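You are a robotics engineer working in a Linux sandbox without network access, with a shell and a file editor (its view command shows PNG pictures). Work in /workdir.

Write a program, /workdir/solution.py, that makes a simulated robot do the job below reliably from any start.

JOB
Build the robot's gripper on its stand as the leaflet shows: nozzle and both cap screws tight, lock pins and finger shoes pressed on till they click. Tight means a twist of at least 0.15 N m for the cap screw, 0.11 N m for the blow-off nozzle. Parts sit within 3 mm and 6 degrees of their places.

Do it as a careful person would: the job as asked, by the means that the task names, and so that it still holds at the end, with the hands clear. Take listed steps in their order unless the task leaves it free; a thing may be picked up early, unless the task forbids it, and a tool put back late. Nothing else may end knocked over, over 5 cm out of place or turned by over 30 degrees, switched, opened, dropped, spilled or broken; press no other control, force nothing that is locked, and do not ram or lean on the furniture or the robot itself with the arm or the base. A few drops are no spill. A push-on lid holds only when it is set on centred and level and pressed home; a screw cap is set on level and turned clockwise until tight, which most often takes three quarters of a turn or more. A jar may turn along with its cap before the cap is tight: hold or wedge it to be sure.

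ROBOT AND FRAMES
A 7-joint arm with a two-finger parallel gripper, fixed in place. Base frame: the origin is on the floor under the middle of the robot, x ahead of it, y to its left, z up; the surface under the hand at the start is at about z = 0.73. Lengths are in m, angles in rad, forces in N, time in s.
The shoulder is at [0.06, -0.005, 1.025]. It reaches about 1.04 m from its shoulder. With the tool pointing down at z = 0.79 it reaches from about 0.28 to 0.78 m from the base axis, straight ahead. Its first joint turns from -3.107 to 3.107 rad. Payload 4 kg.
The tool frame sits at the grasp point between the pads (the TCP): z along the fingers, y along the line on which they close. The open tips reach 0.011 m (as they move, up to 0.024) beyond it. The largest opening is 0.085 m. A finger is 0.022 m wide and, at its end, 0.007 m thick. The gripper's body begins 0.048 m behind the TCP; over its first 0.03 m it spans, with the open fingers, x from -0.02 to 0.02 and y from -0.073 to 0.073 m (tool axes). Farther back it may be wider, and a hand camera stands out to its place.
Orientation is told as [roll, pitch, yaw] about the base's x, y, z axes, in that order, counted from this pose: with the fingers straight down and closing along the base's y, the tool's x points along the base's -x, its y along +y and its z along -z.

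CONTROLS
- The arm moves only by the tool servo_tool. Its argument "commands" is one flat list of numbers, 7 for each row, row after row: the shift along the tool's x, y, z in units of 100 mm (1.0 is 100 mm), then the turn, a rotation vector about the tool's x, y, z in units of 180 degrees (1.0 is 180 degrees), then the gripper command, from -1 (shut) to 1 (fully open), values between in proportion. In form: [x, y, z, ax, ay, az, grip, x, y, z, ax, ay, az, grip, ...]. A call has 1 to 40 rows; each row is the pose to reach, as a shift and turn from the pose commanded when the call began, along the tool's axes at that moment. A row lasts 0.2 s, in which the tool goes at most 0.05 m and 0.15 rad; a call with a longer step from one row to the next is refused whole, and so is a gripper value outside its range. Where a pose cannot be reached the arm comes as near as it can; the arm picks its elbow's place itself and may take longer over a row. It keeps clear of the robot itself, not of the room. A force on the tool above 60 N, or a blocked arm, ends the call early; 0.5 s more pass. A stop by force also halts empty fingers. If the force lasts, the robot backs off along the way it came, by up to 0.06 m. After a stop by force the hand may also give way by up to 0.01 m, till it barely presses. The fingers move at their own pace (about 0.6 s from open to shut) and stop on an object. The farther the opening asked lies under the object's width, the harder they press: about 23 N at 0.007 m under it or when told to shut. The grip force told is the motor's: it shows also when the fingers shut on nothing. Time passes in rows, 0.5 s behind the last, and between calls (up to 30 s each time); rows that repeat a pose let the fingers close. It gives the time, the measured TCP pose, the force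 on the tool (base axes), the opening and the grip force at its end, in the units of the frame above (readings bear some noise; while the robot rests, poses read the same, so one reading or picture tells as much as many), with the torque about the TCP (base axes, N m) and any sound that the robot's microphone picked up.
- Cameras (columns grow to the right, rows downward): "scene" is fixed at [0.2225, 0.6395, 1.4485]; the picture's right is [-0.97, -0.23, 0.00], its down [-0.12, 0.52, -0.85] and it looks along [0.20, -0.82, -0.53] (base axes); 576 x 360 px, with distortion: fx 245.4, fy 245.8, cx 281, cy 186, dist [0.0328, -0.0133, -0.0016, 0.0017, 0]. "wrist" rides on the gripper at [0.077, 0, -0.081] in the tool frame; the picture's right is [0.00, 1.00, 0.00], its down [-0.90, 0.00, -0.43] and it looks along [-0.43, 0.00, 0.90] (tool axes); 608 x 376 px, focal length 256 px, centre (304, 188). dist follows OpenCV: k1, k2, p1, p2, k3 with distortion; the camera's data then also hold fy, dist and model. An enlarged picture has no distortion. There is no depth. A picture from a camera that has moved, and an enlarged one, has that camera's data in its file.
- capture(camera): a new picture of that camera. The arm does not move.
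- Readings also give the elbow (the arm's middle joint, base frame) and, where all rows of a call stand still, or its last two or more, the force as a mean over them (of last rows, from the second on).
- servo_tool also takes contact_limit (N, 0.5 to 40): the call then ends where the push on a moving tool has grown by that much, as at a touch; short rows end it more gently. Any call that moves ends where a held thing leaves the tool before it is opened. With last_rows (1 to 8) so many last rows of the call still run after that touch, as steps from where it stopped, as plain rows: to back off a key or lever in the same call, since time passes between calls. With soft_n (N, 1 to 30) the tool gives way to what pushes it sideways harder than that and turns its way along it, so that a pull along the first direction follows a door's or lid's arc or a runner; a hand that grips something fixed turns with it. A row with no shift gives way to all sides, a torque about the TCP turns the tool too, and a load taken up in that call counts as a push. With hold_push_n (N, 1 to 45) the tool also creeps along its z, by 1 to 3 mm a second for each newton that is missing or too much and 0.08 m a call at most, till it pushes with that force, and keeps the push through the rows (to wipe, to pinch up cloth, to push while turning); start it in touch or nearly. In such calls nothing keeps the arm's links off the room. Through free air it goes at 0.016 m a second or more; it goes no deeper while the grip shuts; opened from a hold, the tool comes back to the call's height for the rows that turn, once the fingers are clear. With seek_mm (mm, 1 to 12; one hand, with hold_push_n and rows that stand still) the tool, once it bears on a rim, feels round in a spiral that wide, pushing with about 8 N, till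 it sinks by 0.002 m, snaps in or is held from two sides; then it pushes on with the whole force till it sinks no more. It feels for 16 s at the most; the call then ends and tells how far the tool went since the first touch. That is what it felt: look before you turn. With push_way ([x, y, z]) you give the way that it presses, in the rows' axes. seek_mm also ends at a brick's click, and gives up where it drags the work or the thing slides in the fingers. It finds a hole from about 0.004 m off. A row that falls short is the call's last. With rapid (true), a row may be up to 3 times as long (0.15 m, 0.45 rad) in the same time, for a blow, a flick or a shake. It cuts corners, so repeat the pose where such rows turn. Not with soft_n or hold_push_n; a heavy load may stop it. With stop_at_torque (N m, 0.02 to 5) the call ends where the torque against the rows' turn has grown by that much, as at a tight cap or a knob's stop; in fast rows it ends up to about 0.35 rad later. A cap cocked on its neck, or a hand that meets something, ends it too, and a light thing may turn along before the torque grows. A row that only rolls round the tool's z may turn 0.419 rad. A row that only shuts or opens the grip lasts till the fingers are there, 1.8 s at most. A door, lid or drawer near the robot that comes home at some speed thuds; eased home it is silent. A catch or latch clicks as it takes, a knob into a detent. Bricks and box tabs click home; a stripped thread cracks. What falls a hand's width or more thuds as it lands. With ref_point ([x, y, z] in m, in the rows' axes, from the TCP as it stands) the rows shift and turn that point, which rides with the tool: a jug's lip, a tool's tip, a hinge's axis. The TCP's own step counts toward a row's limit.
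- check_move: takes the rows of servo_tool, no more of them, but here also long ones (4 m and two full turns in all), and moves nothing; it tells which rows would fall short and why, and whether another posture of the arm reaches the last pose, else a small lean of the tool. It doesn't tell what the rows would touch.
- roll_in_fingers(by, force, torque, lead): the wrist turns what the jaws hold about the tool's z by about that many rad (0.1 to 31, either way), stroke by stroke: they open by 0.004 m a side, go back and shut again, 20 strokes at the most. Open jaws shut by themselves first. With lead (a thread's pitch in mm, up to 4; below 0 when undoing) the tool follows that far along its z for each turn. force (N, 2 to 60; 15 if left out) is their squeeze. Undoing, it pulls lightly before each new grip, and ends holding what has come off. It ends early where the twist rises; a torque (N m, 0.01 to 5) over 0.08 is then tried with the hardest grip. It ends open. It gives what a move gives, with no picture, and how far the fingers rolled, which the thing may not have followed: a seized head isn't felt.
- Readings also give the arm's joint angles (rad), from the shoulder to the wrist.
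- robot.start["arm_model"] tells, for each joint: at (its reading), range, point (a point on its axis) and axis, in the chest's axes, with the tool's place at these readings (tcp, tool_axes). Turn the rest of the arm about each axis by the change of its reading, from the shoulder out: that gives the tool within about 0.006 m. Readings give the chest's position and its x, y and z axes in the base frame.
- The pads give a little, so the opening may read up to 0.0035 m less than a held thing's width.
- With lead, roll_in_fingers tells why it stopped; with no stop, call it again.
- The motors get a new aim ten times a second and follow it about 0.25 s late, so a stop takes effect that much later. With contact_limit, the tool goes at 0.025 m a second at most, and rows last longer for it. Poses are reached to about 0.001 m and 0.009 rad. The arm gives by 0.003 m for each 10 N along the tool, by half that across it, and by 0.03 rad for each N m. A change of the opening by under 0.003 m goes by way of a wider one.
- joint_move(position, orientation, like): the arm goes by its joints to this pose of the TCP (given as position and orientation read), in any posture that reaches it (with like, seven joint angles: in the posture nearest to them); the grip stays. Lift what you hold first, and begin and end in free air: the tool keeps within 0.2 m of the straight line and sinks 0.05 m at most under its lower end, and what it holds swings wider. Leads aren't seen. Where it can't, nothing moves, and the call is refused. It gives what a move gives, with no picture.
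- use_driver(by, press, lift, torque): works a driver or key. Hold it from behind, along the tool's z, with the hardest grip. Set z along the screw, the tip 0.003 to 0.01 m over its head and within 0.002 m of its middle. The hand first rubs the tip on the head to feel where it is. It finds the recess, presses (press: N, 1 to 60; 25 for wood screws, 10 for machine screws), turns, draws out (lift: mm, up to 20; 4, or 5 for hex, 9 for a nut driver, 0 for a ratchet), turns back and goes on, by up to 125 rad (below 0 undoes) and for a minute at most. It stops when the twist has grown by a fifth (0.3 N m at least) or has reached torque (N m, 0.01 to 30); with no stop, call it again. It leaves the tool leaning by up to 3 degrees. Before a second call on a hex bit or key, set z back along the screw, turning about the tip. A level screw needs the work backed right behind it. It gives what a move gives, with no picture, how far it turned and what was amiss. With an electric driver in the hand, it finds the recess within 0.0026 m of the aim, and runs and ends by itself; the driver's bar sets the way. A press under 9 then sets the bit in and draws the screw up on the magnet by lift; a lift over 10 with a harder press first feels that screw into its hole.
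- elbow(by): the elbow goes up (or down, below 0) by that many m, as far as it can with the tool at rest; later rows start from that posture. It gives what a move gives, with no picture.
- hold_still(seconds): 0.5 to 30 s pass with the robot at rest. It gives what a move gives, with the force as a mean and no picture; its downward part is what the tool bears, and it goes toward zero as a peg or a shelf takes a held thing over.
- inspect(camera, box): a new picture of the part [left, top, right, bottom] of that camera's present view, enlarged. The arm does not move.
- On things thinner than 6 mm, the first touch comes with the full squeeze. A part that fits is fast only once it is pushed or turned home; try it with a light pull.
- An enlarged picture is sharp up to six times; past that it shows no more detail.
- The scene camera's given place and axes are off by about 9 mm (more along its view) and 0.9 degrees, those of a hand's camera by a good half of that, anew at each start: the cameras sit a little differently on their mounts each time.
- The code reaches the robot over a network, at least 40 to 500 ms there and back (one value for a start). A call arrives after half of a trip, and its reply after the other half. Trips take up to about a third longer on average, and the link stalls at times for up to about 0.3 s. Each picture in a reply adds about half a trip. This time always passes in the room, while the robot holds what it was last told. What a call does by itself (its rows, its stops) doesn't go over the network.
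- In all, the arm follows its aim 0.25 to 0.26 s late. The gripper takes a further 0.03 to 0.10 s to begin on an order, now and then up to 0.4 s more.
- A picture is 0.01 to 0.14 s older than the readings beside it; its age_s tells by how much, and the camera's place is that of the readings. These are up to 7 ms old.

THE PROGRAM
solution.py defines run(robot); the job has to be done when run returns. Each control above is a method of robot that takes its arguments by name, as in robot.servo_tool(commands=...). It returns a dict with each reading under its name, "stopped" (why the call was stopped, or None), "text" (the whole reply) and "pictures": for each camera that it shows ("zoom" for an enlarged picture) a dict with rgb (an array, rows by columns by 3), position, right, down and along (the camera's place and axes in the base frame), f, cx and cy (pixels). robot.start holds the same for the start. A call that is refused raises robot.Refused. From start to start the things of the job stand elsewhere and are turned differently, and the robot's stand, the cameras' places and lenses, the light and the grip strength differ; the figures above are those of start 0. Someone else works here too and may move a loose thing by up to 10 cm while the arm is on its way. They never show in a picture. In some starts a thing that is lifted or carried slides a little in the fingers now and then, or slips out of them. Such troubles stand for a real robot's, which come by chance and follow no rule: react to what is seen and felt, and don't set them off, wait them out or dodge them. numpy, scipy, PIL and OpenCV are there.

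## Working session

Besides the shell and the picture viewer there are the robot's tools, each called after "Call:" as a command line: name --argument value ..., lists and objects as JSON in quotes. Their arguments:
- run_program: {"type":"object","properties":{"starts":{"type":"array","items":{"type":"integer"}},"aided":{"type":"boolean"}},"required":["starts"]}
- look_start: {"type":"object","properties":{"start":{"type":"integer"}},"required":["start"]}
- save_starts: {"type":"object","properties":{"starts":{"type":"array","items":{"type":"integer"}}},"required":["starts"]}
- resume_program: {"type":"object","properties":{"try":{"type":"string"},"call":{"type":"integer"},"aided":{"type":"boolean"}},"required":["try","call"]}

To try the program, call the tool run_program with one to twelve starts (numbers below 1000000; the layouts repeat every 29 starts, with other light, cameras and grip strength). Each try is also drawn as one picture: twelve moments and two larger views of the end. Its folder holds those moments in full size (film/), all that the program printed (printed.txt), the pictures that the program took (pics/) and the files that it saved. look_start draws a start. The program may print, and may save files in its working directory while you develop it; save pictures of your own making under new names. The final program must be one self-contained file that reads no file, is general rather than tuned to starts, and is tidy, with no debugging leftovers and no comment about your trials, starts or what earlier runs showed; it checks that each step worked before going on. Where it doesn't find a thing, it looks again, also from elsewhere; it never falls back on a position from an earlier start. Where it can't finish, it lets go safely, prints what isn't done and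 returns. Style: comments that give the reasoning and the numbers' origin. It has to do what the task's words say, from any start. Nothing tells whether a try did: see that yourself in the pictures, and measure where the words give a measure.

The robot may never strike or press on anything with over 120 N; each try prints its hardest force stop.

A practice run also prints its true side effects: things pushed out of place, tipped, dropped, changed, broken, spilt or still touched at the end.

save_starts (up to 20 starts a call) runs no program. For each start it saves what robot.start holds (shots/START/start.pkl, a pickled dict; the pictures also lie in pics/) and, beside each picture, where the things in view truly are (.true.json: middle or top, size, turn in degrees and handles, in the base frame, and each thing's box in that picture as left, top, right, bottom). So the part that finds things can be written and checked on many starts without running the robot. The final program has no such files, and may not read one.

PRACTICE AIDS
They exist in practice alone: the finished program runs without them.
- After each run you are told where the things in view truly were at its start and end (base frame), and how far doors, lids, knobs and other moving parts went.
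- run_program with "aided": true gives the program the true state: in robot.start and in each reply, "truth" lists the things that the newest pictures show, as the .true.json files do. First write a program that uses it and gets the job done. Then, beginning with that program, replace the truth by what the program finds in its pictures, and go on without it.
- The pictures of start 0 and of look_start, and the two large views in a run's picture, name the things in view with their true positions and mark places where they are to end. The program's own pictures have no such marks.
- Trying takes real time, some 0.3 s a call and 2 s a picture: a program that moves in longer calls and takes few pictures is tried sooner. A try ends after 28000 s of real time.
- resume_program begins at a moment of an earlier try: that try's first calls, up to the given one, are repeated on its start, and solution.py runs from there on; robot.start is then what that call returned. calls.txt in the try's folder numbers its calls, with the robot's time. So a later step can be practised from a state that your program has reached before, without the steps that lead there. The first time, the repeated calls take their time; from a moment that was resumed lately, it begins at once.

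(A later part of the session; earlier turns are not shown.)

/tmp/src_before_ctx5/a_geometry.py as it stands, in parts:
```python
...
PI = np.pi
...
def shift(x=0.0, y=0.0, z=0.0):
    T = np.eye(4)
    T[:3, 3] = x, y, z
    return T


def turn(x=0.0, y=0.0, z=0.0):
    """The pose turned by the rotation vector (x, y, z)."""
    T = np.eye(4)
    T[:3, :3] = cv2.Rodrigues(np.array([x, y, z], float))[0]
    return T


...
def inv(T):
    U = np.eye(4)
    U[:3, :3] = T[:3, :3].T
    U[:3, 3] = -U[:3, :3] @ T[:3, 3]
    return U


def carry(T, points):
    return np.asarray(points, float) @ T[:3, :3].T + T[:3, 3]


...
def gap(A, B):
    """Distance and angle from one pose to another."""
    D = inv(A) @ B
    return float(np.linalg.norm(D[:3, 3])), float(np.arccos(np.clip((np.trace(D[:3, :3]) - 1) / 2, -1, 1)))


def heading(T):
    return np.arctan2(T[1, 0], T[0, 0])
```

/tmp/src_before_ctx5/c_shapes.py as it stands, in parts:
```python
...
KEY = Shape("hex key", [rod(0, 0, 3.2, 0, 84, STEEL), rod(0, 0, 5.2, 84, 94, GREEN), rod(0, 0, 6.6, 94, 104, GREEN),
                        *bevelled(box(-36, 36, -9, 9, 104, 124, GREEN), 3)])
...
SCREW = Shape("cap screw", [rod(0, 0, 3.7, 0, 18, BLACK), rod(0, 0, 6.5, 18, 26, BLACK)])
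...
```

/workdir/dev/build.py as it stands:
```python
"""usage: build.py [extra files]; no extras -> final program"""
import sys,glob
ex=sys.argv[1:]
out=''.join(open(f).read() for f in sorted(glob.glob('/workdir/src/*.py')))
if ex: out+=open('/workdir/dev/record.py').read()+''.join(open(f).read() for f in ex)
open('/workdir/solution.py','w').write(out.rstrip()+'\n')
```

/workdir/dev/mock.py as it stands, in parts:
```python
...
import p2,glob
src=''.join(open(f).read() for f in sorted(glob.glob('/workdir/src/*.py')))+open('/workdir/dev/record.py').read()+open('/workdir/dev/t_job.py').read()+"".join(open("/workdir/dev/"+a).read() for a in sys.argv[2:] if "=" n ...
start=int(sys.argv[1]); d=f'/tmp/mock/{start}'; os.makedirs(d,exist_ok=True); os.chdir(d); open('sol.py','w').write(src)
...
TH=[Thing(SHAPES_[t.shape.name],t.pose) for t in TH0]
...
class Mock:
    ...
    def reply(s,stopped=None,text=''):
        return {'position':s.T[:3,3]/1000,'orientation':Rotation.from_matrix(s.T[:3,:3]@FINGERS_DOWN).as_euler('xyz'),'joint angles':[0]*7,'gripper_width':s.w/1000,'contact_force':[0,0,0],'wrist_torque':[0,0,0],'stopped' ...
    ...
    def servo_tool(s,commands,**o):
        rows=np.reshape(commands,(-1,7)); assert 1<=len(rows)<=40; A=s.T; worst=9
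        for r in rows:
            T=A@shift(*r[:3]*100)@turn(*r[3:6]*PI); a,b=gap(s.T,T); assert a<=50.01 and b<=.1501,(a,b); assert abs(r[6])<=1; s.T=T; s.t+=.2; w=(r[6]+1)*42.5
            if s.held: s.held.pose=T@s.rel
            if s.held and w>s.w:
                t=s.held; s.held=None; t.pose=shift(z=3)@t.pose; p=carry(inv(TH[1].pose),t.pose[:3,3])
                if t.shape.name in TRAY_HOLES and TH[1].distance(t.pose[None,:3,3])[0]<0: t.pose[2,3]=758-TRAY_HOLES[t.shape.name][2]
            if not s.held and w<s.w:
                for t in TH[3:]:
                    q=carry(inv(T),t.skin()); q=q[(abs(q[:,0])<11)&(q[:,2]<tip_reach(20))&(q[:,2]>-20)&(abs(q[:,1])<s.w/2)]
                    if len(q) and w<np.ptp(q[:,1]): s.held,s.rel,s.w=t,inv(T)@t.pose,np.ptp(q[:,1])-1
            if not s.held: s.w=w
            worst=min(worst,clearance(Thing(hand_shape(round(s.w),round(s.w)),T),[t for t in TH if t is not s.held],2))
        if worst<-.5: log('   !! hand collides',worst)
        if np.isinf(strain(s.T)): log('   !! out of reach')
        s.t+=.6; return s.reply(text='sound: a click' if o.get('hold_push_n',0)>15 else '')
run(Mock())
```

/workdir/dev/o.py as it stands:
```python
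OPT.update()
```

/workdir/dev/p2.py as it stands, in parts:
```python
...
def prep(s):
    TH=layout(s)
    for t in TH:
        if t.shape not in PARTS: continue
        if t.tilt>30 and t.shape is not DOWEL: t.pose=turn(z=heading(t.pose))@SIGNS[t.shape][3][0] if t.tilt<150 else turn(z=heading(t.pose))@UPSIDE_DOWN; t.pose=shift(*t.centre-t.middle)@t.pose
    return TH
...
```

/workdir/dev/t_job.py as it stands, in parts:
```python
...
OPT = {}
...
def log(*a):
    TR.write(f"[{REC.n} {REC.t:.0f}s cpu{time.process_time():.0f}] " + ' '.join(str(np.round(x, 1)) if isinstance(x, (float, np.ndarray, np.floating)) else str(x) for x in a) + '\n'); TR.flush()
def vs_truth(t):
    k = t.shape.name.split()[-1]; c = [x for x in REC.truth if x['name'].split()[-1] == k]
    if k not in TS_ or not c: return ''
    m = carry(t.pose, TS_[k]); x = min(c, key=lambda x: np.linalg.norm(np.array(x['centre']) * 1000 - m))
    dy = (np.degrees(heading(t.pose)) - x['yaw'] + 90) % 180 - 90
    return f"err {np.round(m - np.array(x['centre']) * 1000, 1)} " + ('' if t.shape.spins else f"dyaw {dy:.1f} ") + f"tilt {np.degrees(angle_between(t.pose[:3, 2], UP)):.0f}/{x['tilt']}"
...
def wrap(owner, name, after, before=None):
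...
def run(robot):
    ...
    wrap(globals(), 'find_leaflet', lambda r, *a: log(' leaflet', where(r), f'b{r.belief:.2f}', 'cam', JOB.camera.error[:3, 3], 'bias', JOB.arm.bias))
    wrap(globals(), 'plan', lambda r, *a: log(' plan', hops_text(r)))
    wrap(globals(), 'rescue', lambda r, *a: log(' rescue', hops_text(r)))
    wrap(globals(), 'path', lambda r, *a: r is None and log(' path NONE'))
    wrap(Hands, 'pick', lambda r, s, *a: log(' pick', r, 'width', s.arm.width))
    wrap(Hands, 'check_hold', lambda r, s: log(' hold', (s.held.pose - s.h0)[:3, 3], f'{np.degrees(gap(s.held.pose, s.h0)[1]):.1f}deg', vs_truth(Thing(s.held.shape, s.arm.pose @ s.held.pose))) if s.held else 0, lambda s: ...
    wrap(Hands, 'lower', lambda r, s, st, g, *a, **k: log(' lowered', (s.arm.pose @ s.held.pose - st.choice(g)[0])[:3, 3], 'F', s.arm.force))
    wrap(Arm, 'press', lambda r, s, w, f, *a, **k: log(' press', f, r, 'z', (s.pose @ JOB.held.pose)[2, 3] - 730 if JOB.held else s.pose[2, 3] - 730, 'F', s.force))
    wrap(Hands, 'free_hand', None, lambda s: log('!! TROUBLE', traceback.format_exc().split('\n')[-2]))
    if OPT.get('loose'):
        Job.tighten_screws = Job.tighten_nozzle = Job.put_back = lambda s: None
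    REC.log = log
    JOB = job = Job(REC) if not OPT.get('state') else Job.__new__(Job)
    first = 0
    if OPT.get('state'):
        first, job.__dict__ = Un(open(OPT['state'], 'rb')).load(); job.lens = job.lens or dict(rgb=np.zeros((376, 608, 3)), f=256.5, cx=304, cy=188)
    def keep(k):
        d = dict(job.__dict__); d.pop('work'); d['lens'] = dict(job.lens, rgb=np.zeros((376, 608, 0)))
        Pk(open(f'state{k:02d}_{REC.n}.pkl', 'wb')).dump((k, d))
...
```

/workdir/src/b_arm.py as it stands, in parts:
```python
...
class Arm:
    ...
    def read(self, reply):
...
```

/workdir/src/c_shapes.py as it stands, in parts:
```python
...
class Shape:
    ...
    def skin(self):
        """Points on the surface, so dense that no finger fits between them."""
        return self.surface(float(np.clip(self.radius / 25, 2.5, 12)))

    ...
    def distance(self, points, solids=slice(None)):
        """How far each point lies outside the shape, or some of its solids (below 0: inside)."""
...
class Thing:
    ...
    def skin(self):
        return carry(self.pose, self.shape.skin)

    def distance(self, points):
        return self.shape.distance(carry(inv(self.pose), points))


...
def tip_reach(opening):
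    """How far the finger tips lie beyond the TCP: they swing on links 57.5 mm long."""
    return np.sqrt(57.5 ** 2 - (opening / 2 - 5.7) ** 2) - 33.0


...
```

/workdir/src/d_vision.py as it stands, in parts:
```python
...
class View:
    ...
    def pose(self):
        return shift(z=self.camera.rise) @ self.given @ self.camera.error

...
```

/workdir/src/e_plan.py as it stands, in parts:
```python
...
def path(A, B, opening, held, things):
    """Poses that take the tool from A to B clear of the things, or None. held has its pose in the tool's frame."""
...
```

```bash
cd /workdir; python3 - <<'E'
s=open('dev/t_job.py').read()
s=s.replace("""    wrap(Hands, 'free_hand', None, lambda s: log('!! TROUBLE', traceback.format_exc().split('\\n')[-2]))
""","""    def trouble(s):
        log('!! TROUBLE', traceback.format_exc().split('\\n')[-2]); OPT['n'] = OPT.get('n', 0) + 1
        if OPT['n'] >= OPT.get('troubles', 7): raise RuntimeError('too many troubles')
    wrap(Hands, 'free_hand', None, trouble)
    wrap(Hands, 'tap', lambda r, s, p, f: log(' tap', p.shape.name, f, 'rise', r, 'top', p.skin()[:, 2].max() - 730 + r))
    def key_truth():
        return [(np.round(np.array(x['centre']) * 1000, 1), x['tilt']) for x in REC.truth if x['name'].split()[-1] == 'key']
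    wrap(Hands, 'sight_tip', lambda r, s: log(' tip', (s.held.pose - s.h0)[:3, 3], f'{np.degrees(gap(s.held.pose, s.h0)[1]):.1f}deg', vs_truth(Thing(KEY, s.arm.pose @ s.held.pose))), lambda s: setattr(s, 'h0', s.held.pose))
    wrap(Job, 'enter', lambda r, s, top, yaw: log(' entered', (s.arm.pose @ s.held.pose)[:3, 3] - top, 'F', s.arm.force, 'top', top[2] - 730), lambda s, *a: None)
    wrap(Job, 'sits', lambda r, s, p: log(' sits', p.shape.name, r))
    wrap(Job, 'drive', lambda r, s, *a: log(' driven'))
    def stroke(r, s, poses, *a, **k):
        if 'stop_at_torque' in k: log('  stroke', k['stop_at_torque'], len(poses), 'yaw', np.degrees(heading(s.pose @ JOB.held.pose)), 'tq', np.round(REC.last['wrist_torque'], 2).tolist(), 'F', s.force)
        if REC.t > OPT.get('cap', 2700): raise RuntimeError('time cap')
    wrap(Arm, 'follow', stroke)
""")
open('dev/t_job.py','w').write(s)
m=open('dev/mock.py').read()
m=m.replace("""        s.t+=.6; return s.reply(text='sound: a click' if o.get('hold_push_n',0)>15 else '')""","""        s.t+=.6; return s.reply(stop,text='heard: snap' if o.get('hold_push_n',0)>15 else '')""")
m=m.replace("""A=s.T; worst=9
        for r in rows:
            T=A@shift(*r[:3]*100)@turn(*r[3:6]*PI); a,b=gap(s.T,T); assert a<=50.01 and b<=.1501,(a,b); assert abs(r[6])<=1; s.T=T; s.t+=.2; w=(r[6]+1)*42.5
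""","""A=s.T; worst=9; stop=None
        for r in rows:
            T=A@shift(*r[:3]*100)@turn(*r[3:6]*PI); a,b=gap(s.T,T); assert a<=50.01 and b<=.1501,(a,b); assert abs(r[6])<=1
            if s.held and s.held.shape is KEY:
                tip=(T@s.rel)[:3,3]; sc=min((t for t in TH if t.shape is SCREW),key=lambda t:np.linalg.norm(t.middle-tip)); top=carry(sc.pose,(0,0,26))
                if np.linalg.norm((tip-top)[:2])<3 and tip[2]<top[2]:
                    if 'stop_at_torque' in o:
                        dy=(heading(T@s.rel)-heading(s.T@s.rel)+PI)%(2*PI)-PI
                        if sc.pose[2,3]<=774: stop='the torque grew by the amount asked'; break
                        sc.pose[2,3]+=dy*LEAD
                    elif 'contact_limit' in o and tip[2]<top[2]-5.2: stop='touch'; break
                if 'contact_limit' in o and o['contact_limit']==2 and tip[2]<758: stop='touch'; break
            if not s.held and s.w<1 and 'contact_limit' in o and T[2,3]<s.T[2,3]:
                tip=carry(T,(0,0,tip_reach(0)))
                if min(t.distance(tip[None])[0] for t in TH)<0: stop='touch'; break
            s.T=T; s.t+=.2; w=(r[6]+1)*42.5
""")
open('dev/mock.py','w').write(m)
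E
cat dev/p2.py | head -40; (timeout 570 python3 dev/mock.py 3 > /tmp/mock3.txt 2>&1 &) ; timeout 560 python3 dev/mock.py 2 2>&1 | tail; cat /tmp/mock/2/trace.txt | cut -c1-200 | tail -150
```

```text
from p1 import *
import p1
def prep(s):
    TH=layout(s)
    for t in TH:
        if t.shape not in PARTS: continue
        if t.tilt>30 and t.shape is not DOWEL: t.pose=turn(z=heading(t.pose))@SIGNS[t.shape][3][0] if t.tilt<150 else turn(z=heading(t.pose))@UPSIDE_DOWN; t.pose=shift(*t.centre-t.middle)@t.pose
    return TH
if __name__=='__main__':
  for a in sys.argv[1:]:
    s,name=a.split(':'); TH=prep(int(s)); S=inv(TH[0].pose)
    for t in TH:
        if t.shape.name.split()[-1]==name:
            o=[x for x in TH if x is not t]
            near=sorted([(round(clearance(t,[x],40)+0,1) if False else round(x.distance(t.skin()).min(),1),x.shape.name) for x in o])[:3]
            print(a,'S',carry(S,t.middle).round(0),'r %.0f'%np.linalg.norm((t.middle-SHOULDER)[:2]),'tilt',t.tilt,'yaw-az %.0f'%np.degrees((heading(t.pose)-np.arctan2(t.middle[1],t.middle[0]-60)+PI)%(2*PI)-PI),near)
Trouble with mounting the right dowel: the dowel is not to be seen.
Trouble with mounting the right dowel: the dowel is not to be seen.
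Trouble with mounting the right dowel: the dowel is not to be seen.
Trouble with mounting the right dowel: the dowel is not to be seen.
Trouble with mounting the right dowel: the dowel is not to be seen.
Trouble with mounting the right dowel: the dowel is not to be seen.
Not done: mounting the right dowel, mounting the body, mounting the left screw, mounting the right screw, tightening the screws, putting the key back, mounting the nozzle, tightening the nozzle, mounting the left sensor, mounting the right sensor, mounting the left finger, mounting the right finger, mounting the left pin, mounting the right pin, mounting the left shoe, mounting the right shoe.
358 calls, cpu 103
[0 0s cpu2] == 0 finding the things
[57 72s cpu21]  leaflet [ -7. 590. 130.] b0.00 cam [0. 0. 0.] bias [-0. -0. -0.]
[57 72s cpu23]  discover tray [-240.  -10.   14.] b0.88
[57 72s cpu24]  discover hex key [230. 132.  62.] b0.63
[57 72s cpu26]  discover key holder [230. 133.  17.] b0.94
[57 72s cpu27]  discover adapter plate [  86. -182.    7.] b0.92
[57 72s cpu29]  discover gripper body [172.  38.  27.] b0.94
[57 72s cpu30]  discover nozzle [-174.   37.   59.] b0.83
[57 72s cpu33]  discover finger shoe [-193.  -54.   38.] b0.68 [-238.  -46.   38.] b0.64
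[57 72s cpu37]  discover jaw sensor [-104.   47.   22.] b0.72 [ -45. -103.   22.] b0.71
[61 80s cpu41]  measure lock pin [-105.   93.   17.] b0.96 
[61 80s cpu42]  measure lock pin [-105.   93.   17.] b0.96 
[61 80s cpu42]  discover lock pin [-111. -132.   18.] b0.70 [-105.   93.   17.] b0.96
[61 80s cpu46]  discover finger [388. -17.  28.] b0.94 [302. 218.  28.] b0.92
[61 80s cpu48]  discover cap screw [-287.   79.   13.] b0.90 [-235.  139.   13.] b0.86
[61 80s cpu49]  discover dowel [-38.  97.  13.] b0.76
[61 80s cpu49] == 1 clearing the stand
[61 80s cpu49] == 2 mounting the plate
[65 86s cpu50]  measure adapter plate [  86. -182.    7.] b0.96 
[65 86s cpu50]  measure adapter plate [  86. -182.    7.] b0.96 
[65 86s cpu51]  plan 0/0 w54 o66/66 c0.3/0.2 at[ 0. -4.]
[72 97s cpu51]  pick True width 53.0
[74 101s cpu52]  hold [0. 0. 0.] 0.0deg 
[77 107s cpu52]  lowered [ 0. -0. -3.] F [0 0 0]
[83 115s cpu54]  measure adapter plate [16. -0. 47.] b0.95 
[83 115s cpu54]  sits adapter plate True
[83 115s cpu54] == 3 mounting the left dowel
[87 122s cpu56]  measure dowel [-38.  97.  13.] b0.96 
[87 122s cpu57]  measure dowel [-38.  97.  13.] b0.96 
[87 122s cpu57]  plan 0/0 w10 o22/22 c0.0/0.0 at[ 0. -7.]
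[94 131s cpu58]  pick True width 8.8
[96 134s cpu59]  hold [0. 0. 0.] 0.0deg 
[99 140s cpu59]  lowered [ 0. -0. -3.] F [0 0 0]
[105 146s cpu62]  measure dowel [-38. -11.  57.] b0.97 
[105 146s cpu62]  sits dowel True
[105 146s cpu62] == 4 mounting the right dowel
[105 146s cpu62]  discover dowel
[145 196s cpu69]  discover dowel
[145 196s cpu69] !! TROUBLE Trouble: the dowel is not to be seen
[147 198s cpu69] == 4 mounting the right dowel
[147 198s cpu69]  discover dowel
[187 247s cpu75]  discover dowel
[187 247s cpu75] !! TROUBLE Trouble: the dowel is not to be seen
[189 249s cpu75] == 4 mounting the right dowel
[189 249s cpu75]  discover dowel
[229 298s cpu82]  discover dowel
[229 298s cpu82] !! TROUBLE Trouble: the dowel is not to be seen
[231 300s cpu82] == 4 mounting the right dowel
[231 300s cpu82]  discover dowel
[271 349s cpu89]  discover dowel
[271 349s cpu89] !! TROUBLE Trouble: the dowel is not to be seen
[273 351s cpu89] == 4 mounting the right dowel
[273 351s cpu89]  discover dowel
[313 400s cpu96]  discover dowel
[313 400s cpu96] !! TROUBLE Trouble: the dowel is not to be seen
[315 402s cpu96] == 4 mounting the right dowel
[315 402s cpu96]  discover dowel
[355 451s cpu103]  discover dowel
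[355 451s cpu103] !! TROUBLE Trouble: the dowel is not to be seen
[358 454s cpu103] end
```

```bash
cd /workdir; python3 - <<'E'
import sys; sys.path.insert(0,'dev')
import p2
from p2 import *
TH=prep(2); S=inv(TH[0].pose)
for t in TH: print(t.shape.name, carry(S,t.middle).round(0), getattr(t,'tilt',None))
E
cat /tmp/mock3.txt; cut -c1-170 /tmp/mock/3/trace.txt | grep -v measure | tail -n +14 | head -150
```

```text
stand [15.  0. 25.] 0
tray [-240.  -10.   14.] 0
key holder [230. 133.  17.] 0
adapter plate [  86. -182.    7.] 0
gripper body [172.  38.  26.] 0
jaw sensor [-104.   47.   21.] 0
finger [302. 218.  28.] 0
dowel [-38.  97.  13.] 0
jaw sensor [ -45. -103.   21.] 0
finger [388. -17.  28.] 0
cap screw [-287.   79.   13.] 0
lock pin [-111. -132.   17.] 0
finger shoe [-238.  -46.   37.] 0
cap screw [-235.  139.   13.] 0
lock pin [-105.   93.   17.] 0
finger shoe [-193.  -54.   37.] 0
nozzle [-174.   37.   58.] 0
hex key [230. 132.  66.] 0
[61 81s cpu47]  discover dowel [-154. -121.   13.] b0.78 [-220. -114.   13.] b0.60
[61 81s cpu47] == 1 clearing the stand
[61 81s cpu47] == 2 mounting the plate
[65 86s cpu48]  plan 0/0 w54 o66/66 c0.1/0.2 at[ 0. -4.]
[72 97s cpu49]  pick True width 53.0
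[74 102s cpu50]  hold [0. 0. 0.] 0.0deg 
[77 108s cpu50]  lowered [-0.  0. -3.] F [0 0 0]
[83 116s cpu52]  sits adapter plate True
[83 116s cpu52] == 3 mounting the left dowel
[87 122s cpu53]  plan 0/0 w10 o22/22 c0.0/0.0 at[ 0. -7.]
[94 133s cpu53]  pick True width 9.0
[96 137s cpu55]  hold [0. 0. 0.] 0.0deg 
[99 142s cpu55]  lowered [-0.  0. -3.] F [0 0 0]
[105 149s cpu57]  sits dowel True
[105 149s cpu57] == 4 mounting the right dowel
[109 156s cpu59]  plan 0/0 w10 o22/22 c0.0/0.0 at[ 0. -7.]
[116 166s cpu60]  pick True width 8.9
[118 171s cpu61]  hold [0. 0. 0.] 0.0deg 
[121 176s cpu61]  lowered [-0. -0. -3.] F [0 0 0]
[127 183s cpu64]  sits dowel True
[127 183s cpu64] == 5 mounting the body
[131 188s cpu68]  plan 0/0 w44 o56/56 c0.3/0.3 at[ 0. -6.]
[138 199s cpu69]  pick True width 43.0
[140 207s cpu71]  hold [0. 0. 0.] 0.0deg 
[143 213s cpu71]  lowered [-0. -0. -3.] F [0 0 0]
[149 221s cpu75]  sits gripper body True
[149 221s cpu75] == 6 mounting the left screw
[153 228s cpu77]  plan 0/0 w13 o25/25 c0.0/0.2 at[-4. -7.]
[160 238s cpu78]  pick True width 12.0
[162 245s cpu80]  hold [0. 0. 0.] 0.0deg 
[165 250s cpu80]  lowered [-0.  0. -3.] F [0 0 0]
[171 259s cpu85]  sits cap screw True
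[171 259s cpu85] == 7 mounting the right screw
[175 265s cpu87]  plan 0/0 w13 o25/25 c0.1/0.2 at[-4. -7.]
[182 276s cpu87]  pick True width 12.0
[184 281s cpu90]  hold [0. 0. 0.] 0.0deg 
[187 287s cpu90]  lowered [-0.  0. -3.] F [0 0 0]
[193 295s cpu95]  sits cap screw True
[193 295s cpu95] == 8 tightening the screws
[196 305s cpu97]  press 4 None z 101.5 F [0 0 0]
[197 306s cpu97]  tap cap screw 4 rise 0.3 top 77.3
[204 322s cpu103]  press 4 None z 101.5 F [0 0 0]
[205 323s cpu103]  tap cap screw 4 rise 0.3 top 77.3
[213 334s cpu111]  plan 15/15 w72 o84/84 c0.1/0.1 at[ -0. -12.]
[220 345s cpu111]  pick True width 71.0
[223 354s cpu111]  press 2 None z 28.3 F [0 0 0]
[225 355s cpu112]  tip [-0.1 -0.1  0.3] 0.0deg 
[228 364s cpu112]  entered [-0.   0.  -4.8] F [0 0 0] top 77.3
[229 371s cpu112]   stroke 0.1 33 yaw -60.0 tq [0, 0, 0] F [0 0 0]
[232 382s cpu112]  entered [ 0.   0.  -4.8] F [0 0 0] top 76.4
[233 389s cpu112]   stroke 0.1 32 yaw -60.0 tq [0, 0, 0] F [0 0 0]
[236 400s cpu112]  entered [ 0.  -0.  -4.8] F [0 0 0] top 75.6
[237 407s cpu112]   stroke 0.1 32 yaw -60.0 tq [0, 0, 0] F [0 0 0]
[240 418s cpu112]  entered [ 0.   0.  -4.8] F [0 0 0] top 74.7
[241 425s cpu112]   stroke 0.1 32 yaw -60.0 tq [0, 0, 0] F [0 0 0]
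[244 436s cpu113]  entered [ 0.  -0.  -4.8] F [0 0 0] top 73.9
[245 443s cpu113]   stroke 0.1 32 yaw -60.0 tq [0, 0, 0] F [0 0 0]
[248 454s cpu113]  entered [ 0.   0.  -4.8] F [0 0 0] top 73.1
[249 461s cpu113]   stroke 0.1 32 yaw -60.0 tq [0, 0, 0] F [0 0 0]
[252 472s cpu113]  entered [ 0.  -0.  -4.8] F [0 0 0] top 72.2
[253 479s cpu113]   stroke 0.1 32 yaw -60.0 tq [0, 0, 0] F [0 0 0]
[256 490s cpu113]  entered [ 0.   0.  -4.8] F [0 0 0] top 71.4
[257 497s cpu113]   stroke 0.1 32 yaw -60.0 tq [0, 0, 0] F [0 0 0]
[260 508s cpu113]  entered [ 0.  -0.  -4.8] F [0 0 0] top 70.6
[261 510s cpu113]   stroke 0.1 32 yaw 123.0 tq [0, 0, 0] F [0 0 0]
[263 512s cpu113]   stroke 0.2 37 yaw 127.0 tq [0, 0, 0] F [0 0 0]
[264 514s cpu113]  driven
[267 522s cpu113]  entered [-0.  -0.  -4.8] F [0 0 0] top 77.3
[268 530s cpu113]   stroke 0.1 36 yaw -75.0 tq [0, 0, 0] F [0 0 0]
[271 541s cpu113]  entered [-0.   0.  -4.8] F [0 0 0] top 76.3
[272 548s cpu113]   stroke 0.1 32 yaw -75.0 tq [0, 0, 0] F [0 0 0]
[275 559s cpu113]  entered [ 0.   0.  -4.8] F [0 0 0] top 75.5
[276 566s cpu113]   stroke 0.1 32 yaw -75.0 tq [0, 0, 0] F [0 0 0]
[279 577s cpu113]  entered [ 0.   0.  -4.8] F [0 0 0] top 74.7
[280 584s cpu114]   stroke 0.1 32 yaw -75.0 tq [0, 0, 0] F [0 0 0]
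[283 595s cpu114]  entered [ 0.   0.  -4.8] F [0 0 0] top 73.8
[284 602s cpu114]   stroke 0.1 32 yaw -75.0 tq [0, 0, 0] F [0 0 0]
[287 613s cpu114]  entered [ 0.  -0.  -4.8] F [0 0 0] top 73.0
[288 620s cpu114]   stroke 0.1 32 yaw -75.0 tq [0, 0, 0] F [0 0 0]
[291 631s cpu114]  entered [ 0.  -0.  -4.8] F [0 0 0] top 72.2
[292 638s cpu114]   stroke 0.1 32 yaw -75.0 tq [0, 0, 0] F [0 0 0]
[295 649s cpu114]  entered [ 0.   0.  -4.8] F [0 0 0] top 71.3
[296 656s cpu114]   stroke 0.1 32 yaw -75.0 tq [0, 0, 0] F [0 0 0]
[299 667s cpu114]  entered [ 0.  -0.  -4.8] F [0 0 0] top 70.5
[300 669s cpu114]   stroke 0.1 32 yaw 130.9 tq [0, 0, 0] F [0 0 0]
[302 670s cpu114]   stroke 0.2 37 yaw 134.9 tq [0, 0, 0] F [0 0 0]
[303 673s cpu114]  driven
[303 673s cpu114] == 9 putting the key back
[306 681s cpu114]  press 2 None z 28.3 F [0 0 0]
[308 682s cpu115]  tip [-0.1 -0.   0.3] 0.0deg 
[312 696s cpu115]  lowered [-0. -0. -3.] F [0 0 0]
```

```bash
cd /workdir; sleep 45; cat /tmp/mock3.txt; cut -c1-170 /tmp/mock/3/trace.txt | grep -v measure | tail -n 62 | grep -v "hold\|pick\|lowered"; python3 dev/build.py dev/t_job.py dev/o.py
```

```text
[248 454s cpu113]  entered [ 0.   0.  -4.8] F [0 0 0] top 73.1
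[249 461s cpu113]   stroke 0.1 32 yaw -60.0 tq [0, 0, 0] F [0 0 0]
[252 472s cpu113]  entered [ 0.  -0.  -4.8] F [0 0 0] top 72.2
[253 479s cpu113]   stroke 0.1 32 yaw -60.0 tq [0, 0, 0] F [0 0 0]
[256 490s cpu113]  entered [ 0.   0.  -4.8] F [0 0 0] top 71.4
[257 497s cpu113]   stroke 0.1 32 yaw -60.0 tq [0, 0, 0] F [0 0 0]
[260 508s cpu113]  entered [ 0.  -0.  -4.8] F [0 0 0] top 70.6
[261 510s cpu113]   stroke 0.1 32 yaw 123.0 tq [0, 0, 0] F [0 0 0]
[263 512s cpu113]   stroke 0.2 37 yaw 127.0 tq [0, 0, 0] F [0 0 0]
[264 514s cpu113]  driven
[267 522s cpu113]  entered [-0.  -0.  -4.8] F [0 0 0] top 77.3
[268 530s cpu113]   stroke 0.1 36 yaw -75.0 tq [0, 0, 0] F [0 0 0]
[271 541s cpu113]  entered [-0.   0.  -4.8] F [0 0 0] top 76.3
[272 548s cpu113]   stroke 0.1 32 yaw -75.0 tq [0, 0, 0] F [0 0 0]
[275 559s cpu113]  entered [ 0.   0.  -4.8] F [0 0 0] top 75.5
[276 566s cpu113]   stroke 0.1 32 yaw -75.0 tq [0, 0, 0] F [0 0 0]
[279 577s cpu113]  entered [ 0.   0.  -4.8] F [0 0 0] top 74.7
[280 584s cpu114]   stroke 0.1 32 yaw -75.0 tq [0, 0, 0] F [0 0 0]
[283 595s cpu114]  entered [ 0.   0.  -4.8] F [0 0 0] top 73.8
[284 602s cpu114]   stroke 0.1 32 yaw -75.0 tq [0, 0, 0] F [0 0 0]
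[287 613s cpu114]  entered [ 0.  -0.  -4.8] F [0 0 0] top 73.0
[288 620s cpu114]   stroke 0.1 32 yaw -75.0 tq [0, 0, 0] F [0 0 0]
[291 631s cpu114]  entered [ 0.  -0.  -4.8] F [0 0 0] top 72.2
[292 638s cpu114]   stroke 0.1 32 yaw -75.0 tq [0, 0, 0] F [0 0 0]
[295 649s cpu114]  entered [ 0.   0.  -4.8] F [0 0 0] top 71.3
[296 656s cpu114]   stroke 0.1 32 yaw -75.0 tq [0, 0, 0] F [0 0 0]
[299 667s cpu114]  entered [ 0.  -0.  -4.8] F [0 0 0] top 70.5
[300 669s cpu114]   stroke 0.1 32 yaw 130.9 tq [0, 0, 0] F [0 0 0]
[302 670s cpu114]   stroke 0.2 37 yaw 134.9 tq [0, 0, 0] F [0 0 0]
[303 673s cpu114]  driven
[303 673s cpu114] == 9 putting the key back
[306 681s cpu114]  press 2 None z 28.3 F [0 0 0]
[308 682s cpu115]  tip [-0.1 -0.   0.3] 0.0deg 
[318 703s cpu117] == 10 mounting the nozzle
[322 709s cpu120]  plan 0/0 w20 o32/32 c0.0/0.0 at[ 0. -9.]
[340 734s cpu128]  sits nozzle True
[340 734s cpu128] == 11 tightening the nozzle
[346 742s cpu130]    . roll_in_fingers {'by': 31, 'force': 15, 'torque': 0.16, 'lead': 1.5} |  
[352 748s cpu134]  sits nozzle True
[352 748s cpu134] == 12 mounting the left sensor
[356 754s cpu136]  plan 0/0 w14 o26/26 c0.0/0.0 at[ 4. -7.]
[374 782s cpu145]  sits jaw sensor True
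[374 782s cpu145] == 13 mounting the right sensor
[374 782s cpu145]  discover jaw sensor
[414 831s cpu153]  discover jaw sensor [ -32. -148.   22.] b0.59
[418 837s cpu155]  plan 0/0 w14 o26/26 c0.0/0.0 at[ 4. -7.]
[436 862s cpu164]  sits jaw sensor True
[436 862s cpu164] == 14 mounting the left finger
[440 868s cpu165]  plan 0/0 w12 o24/24 c0.1/0.0 at[ 0. -8.]
```

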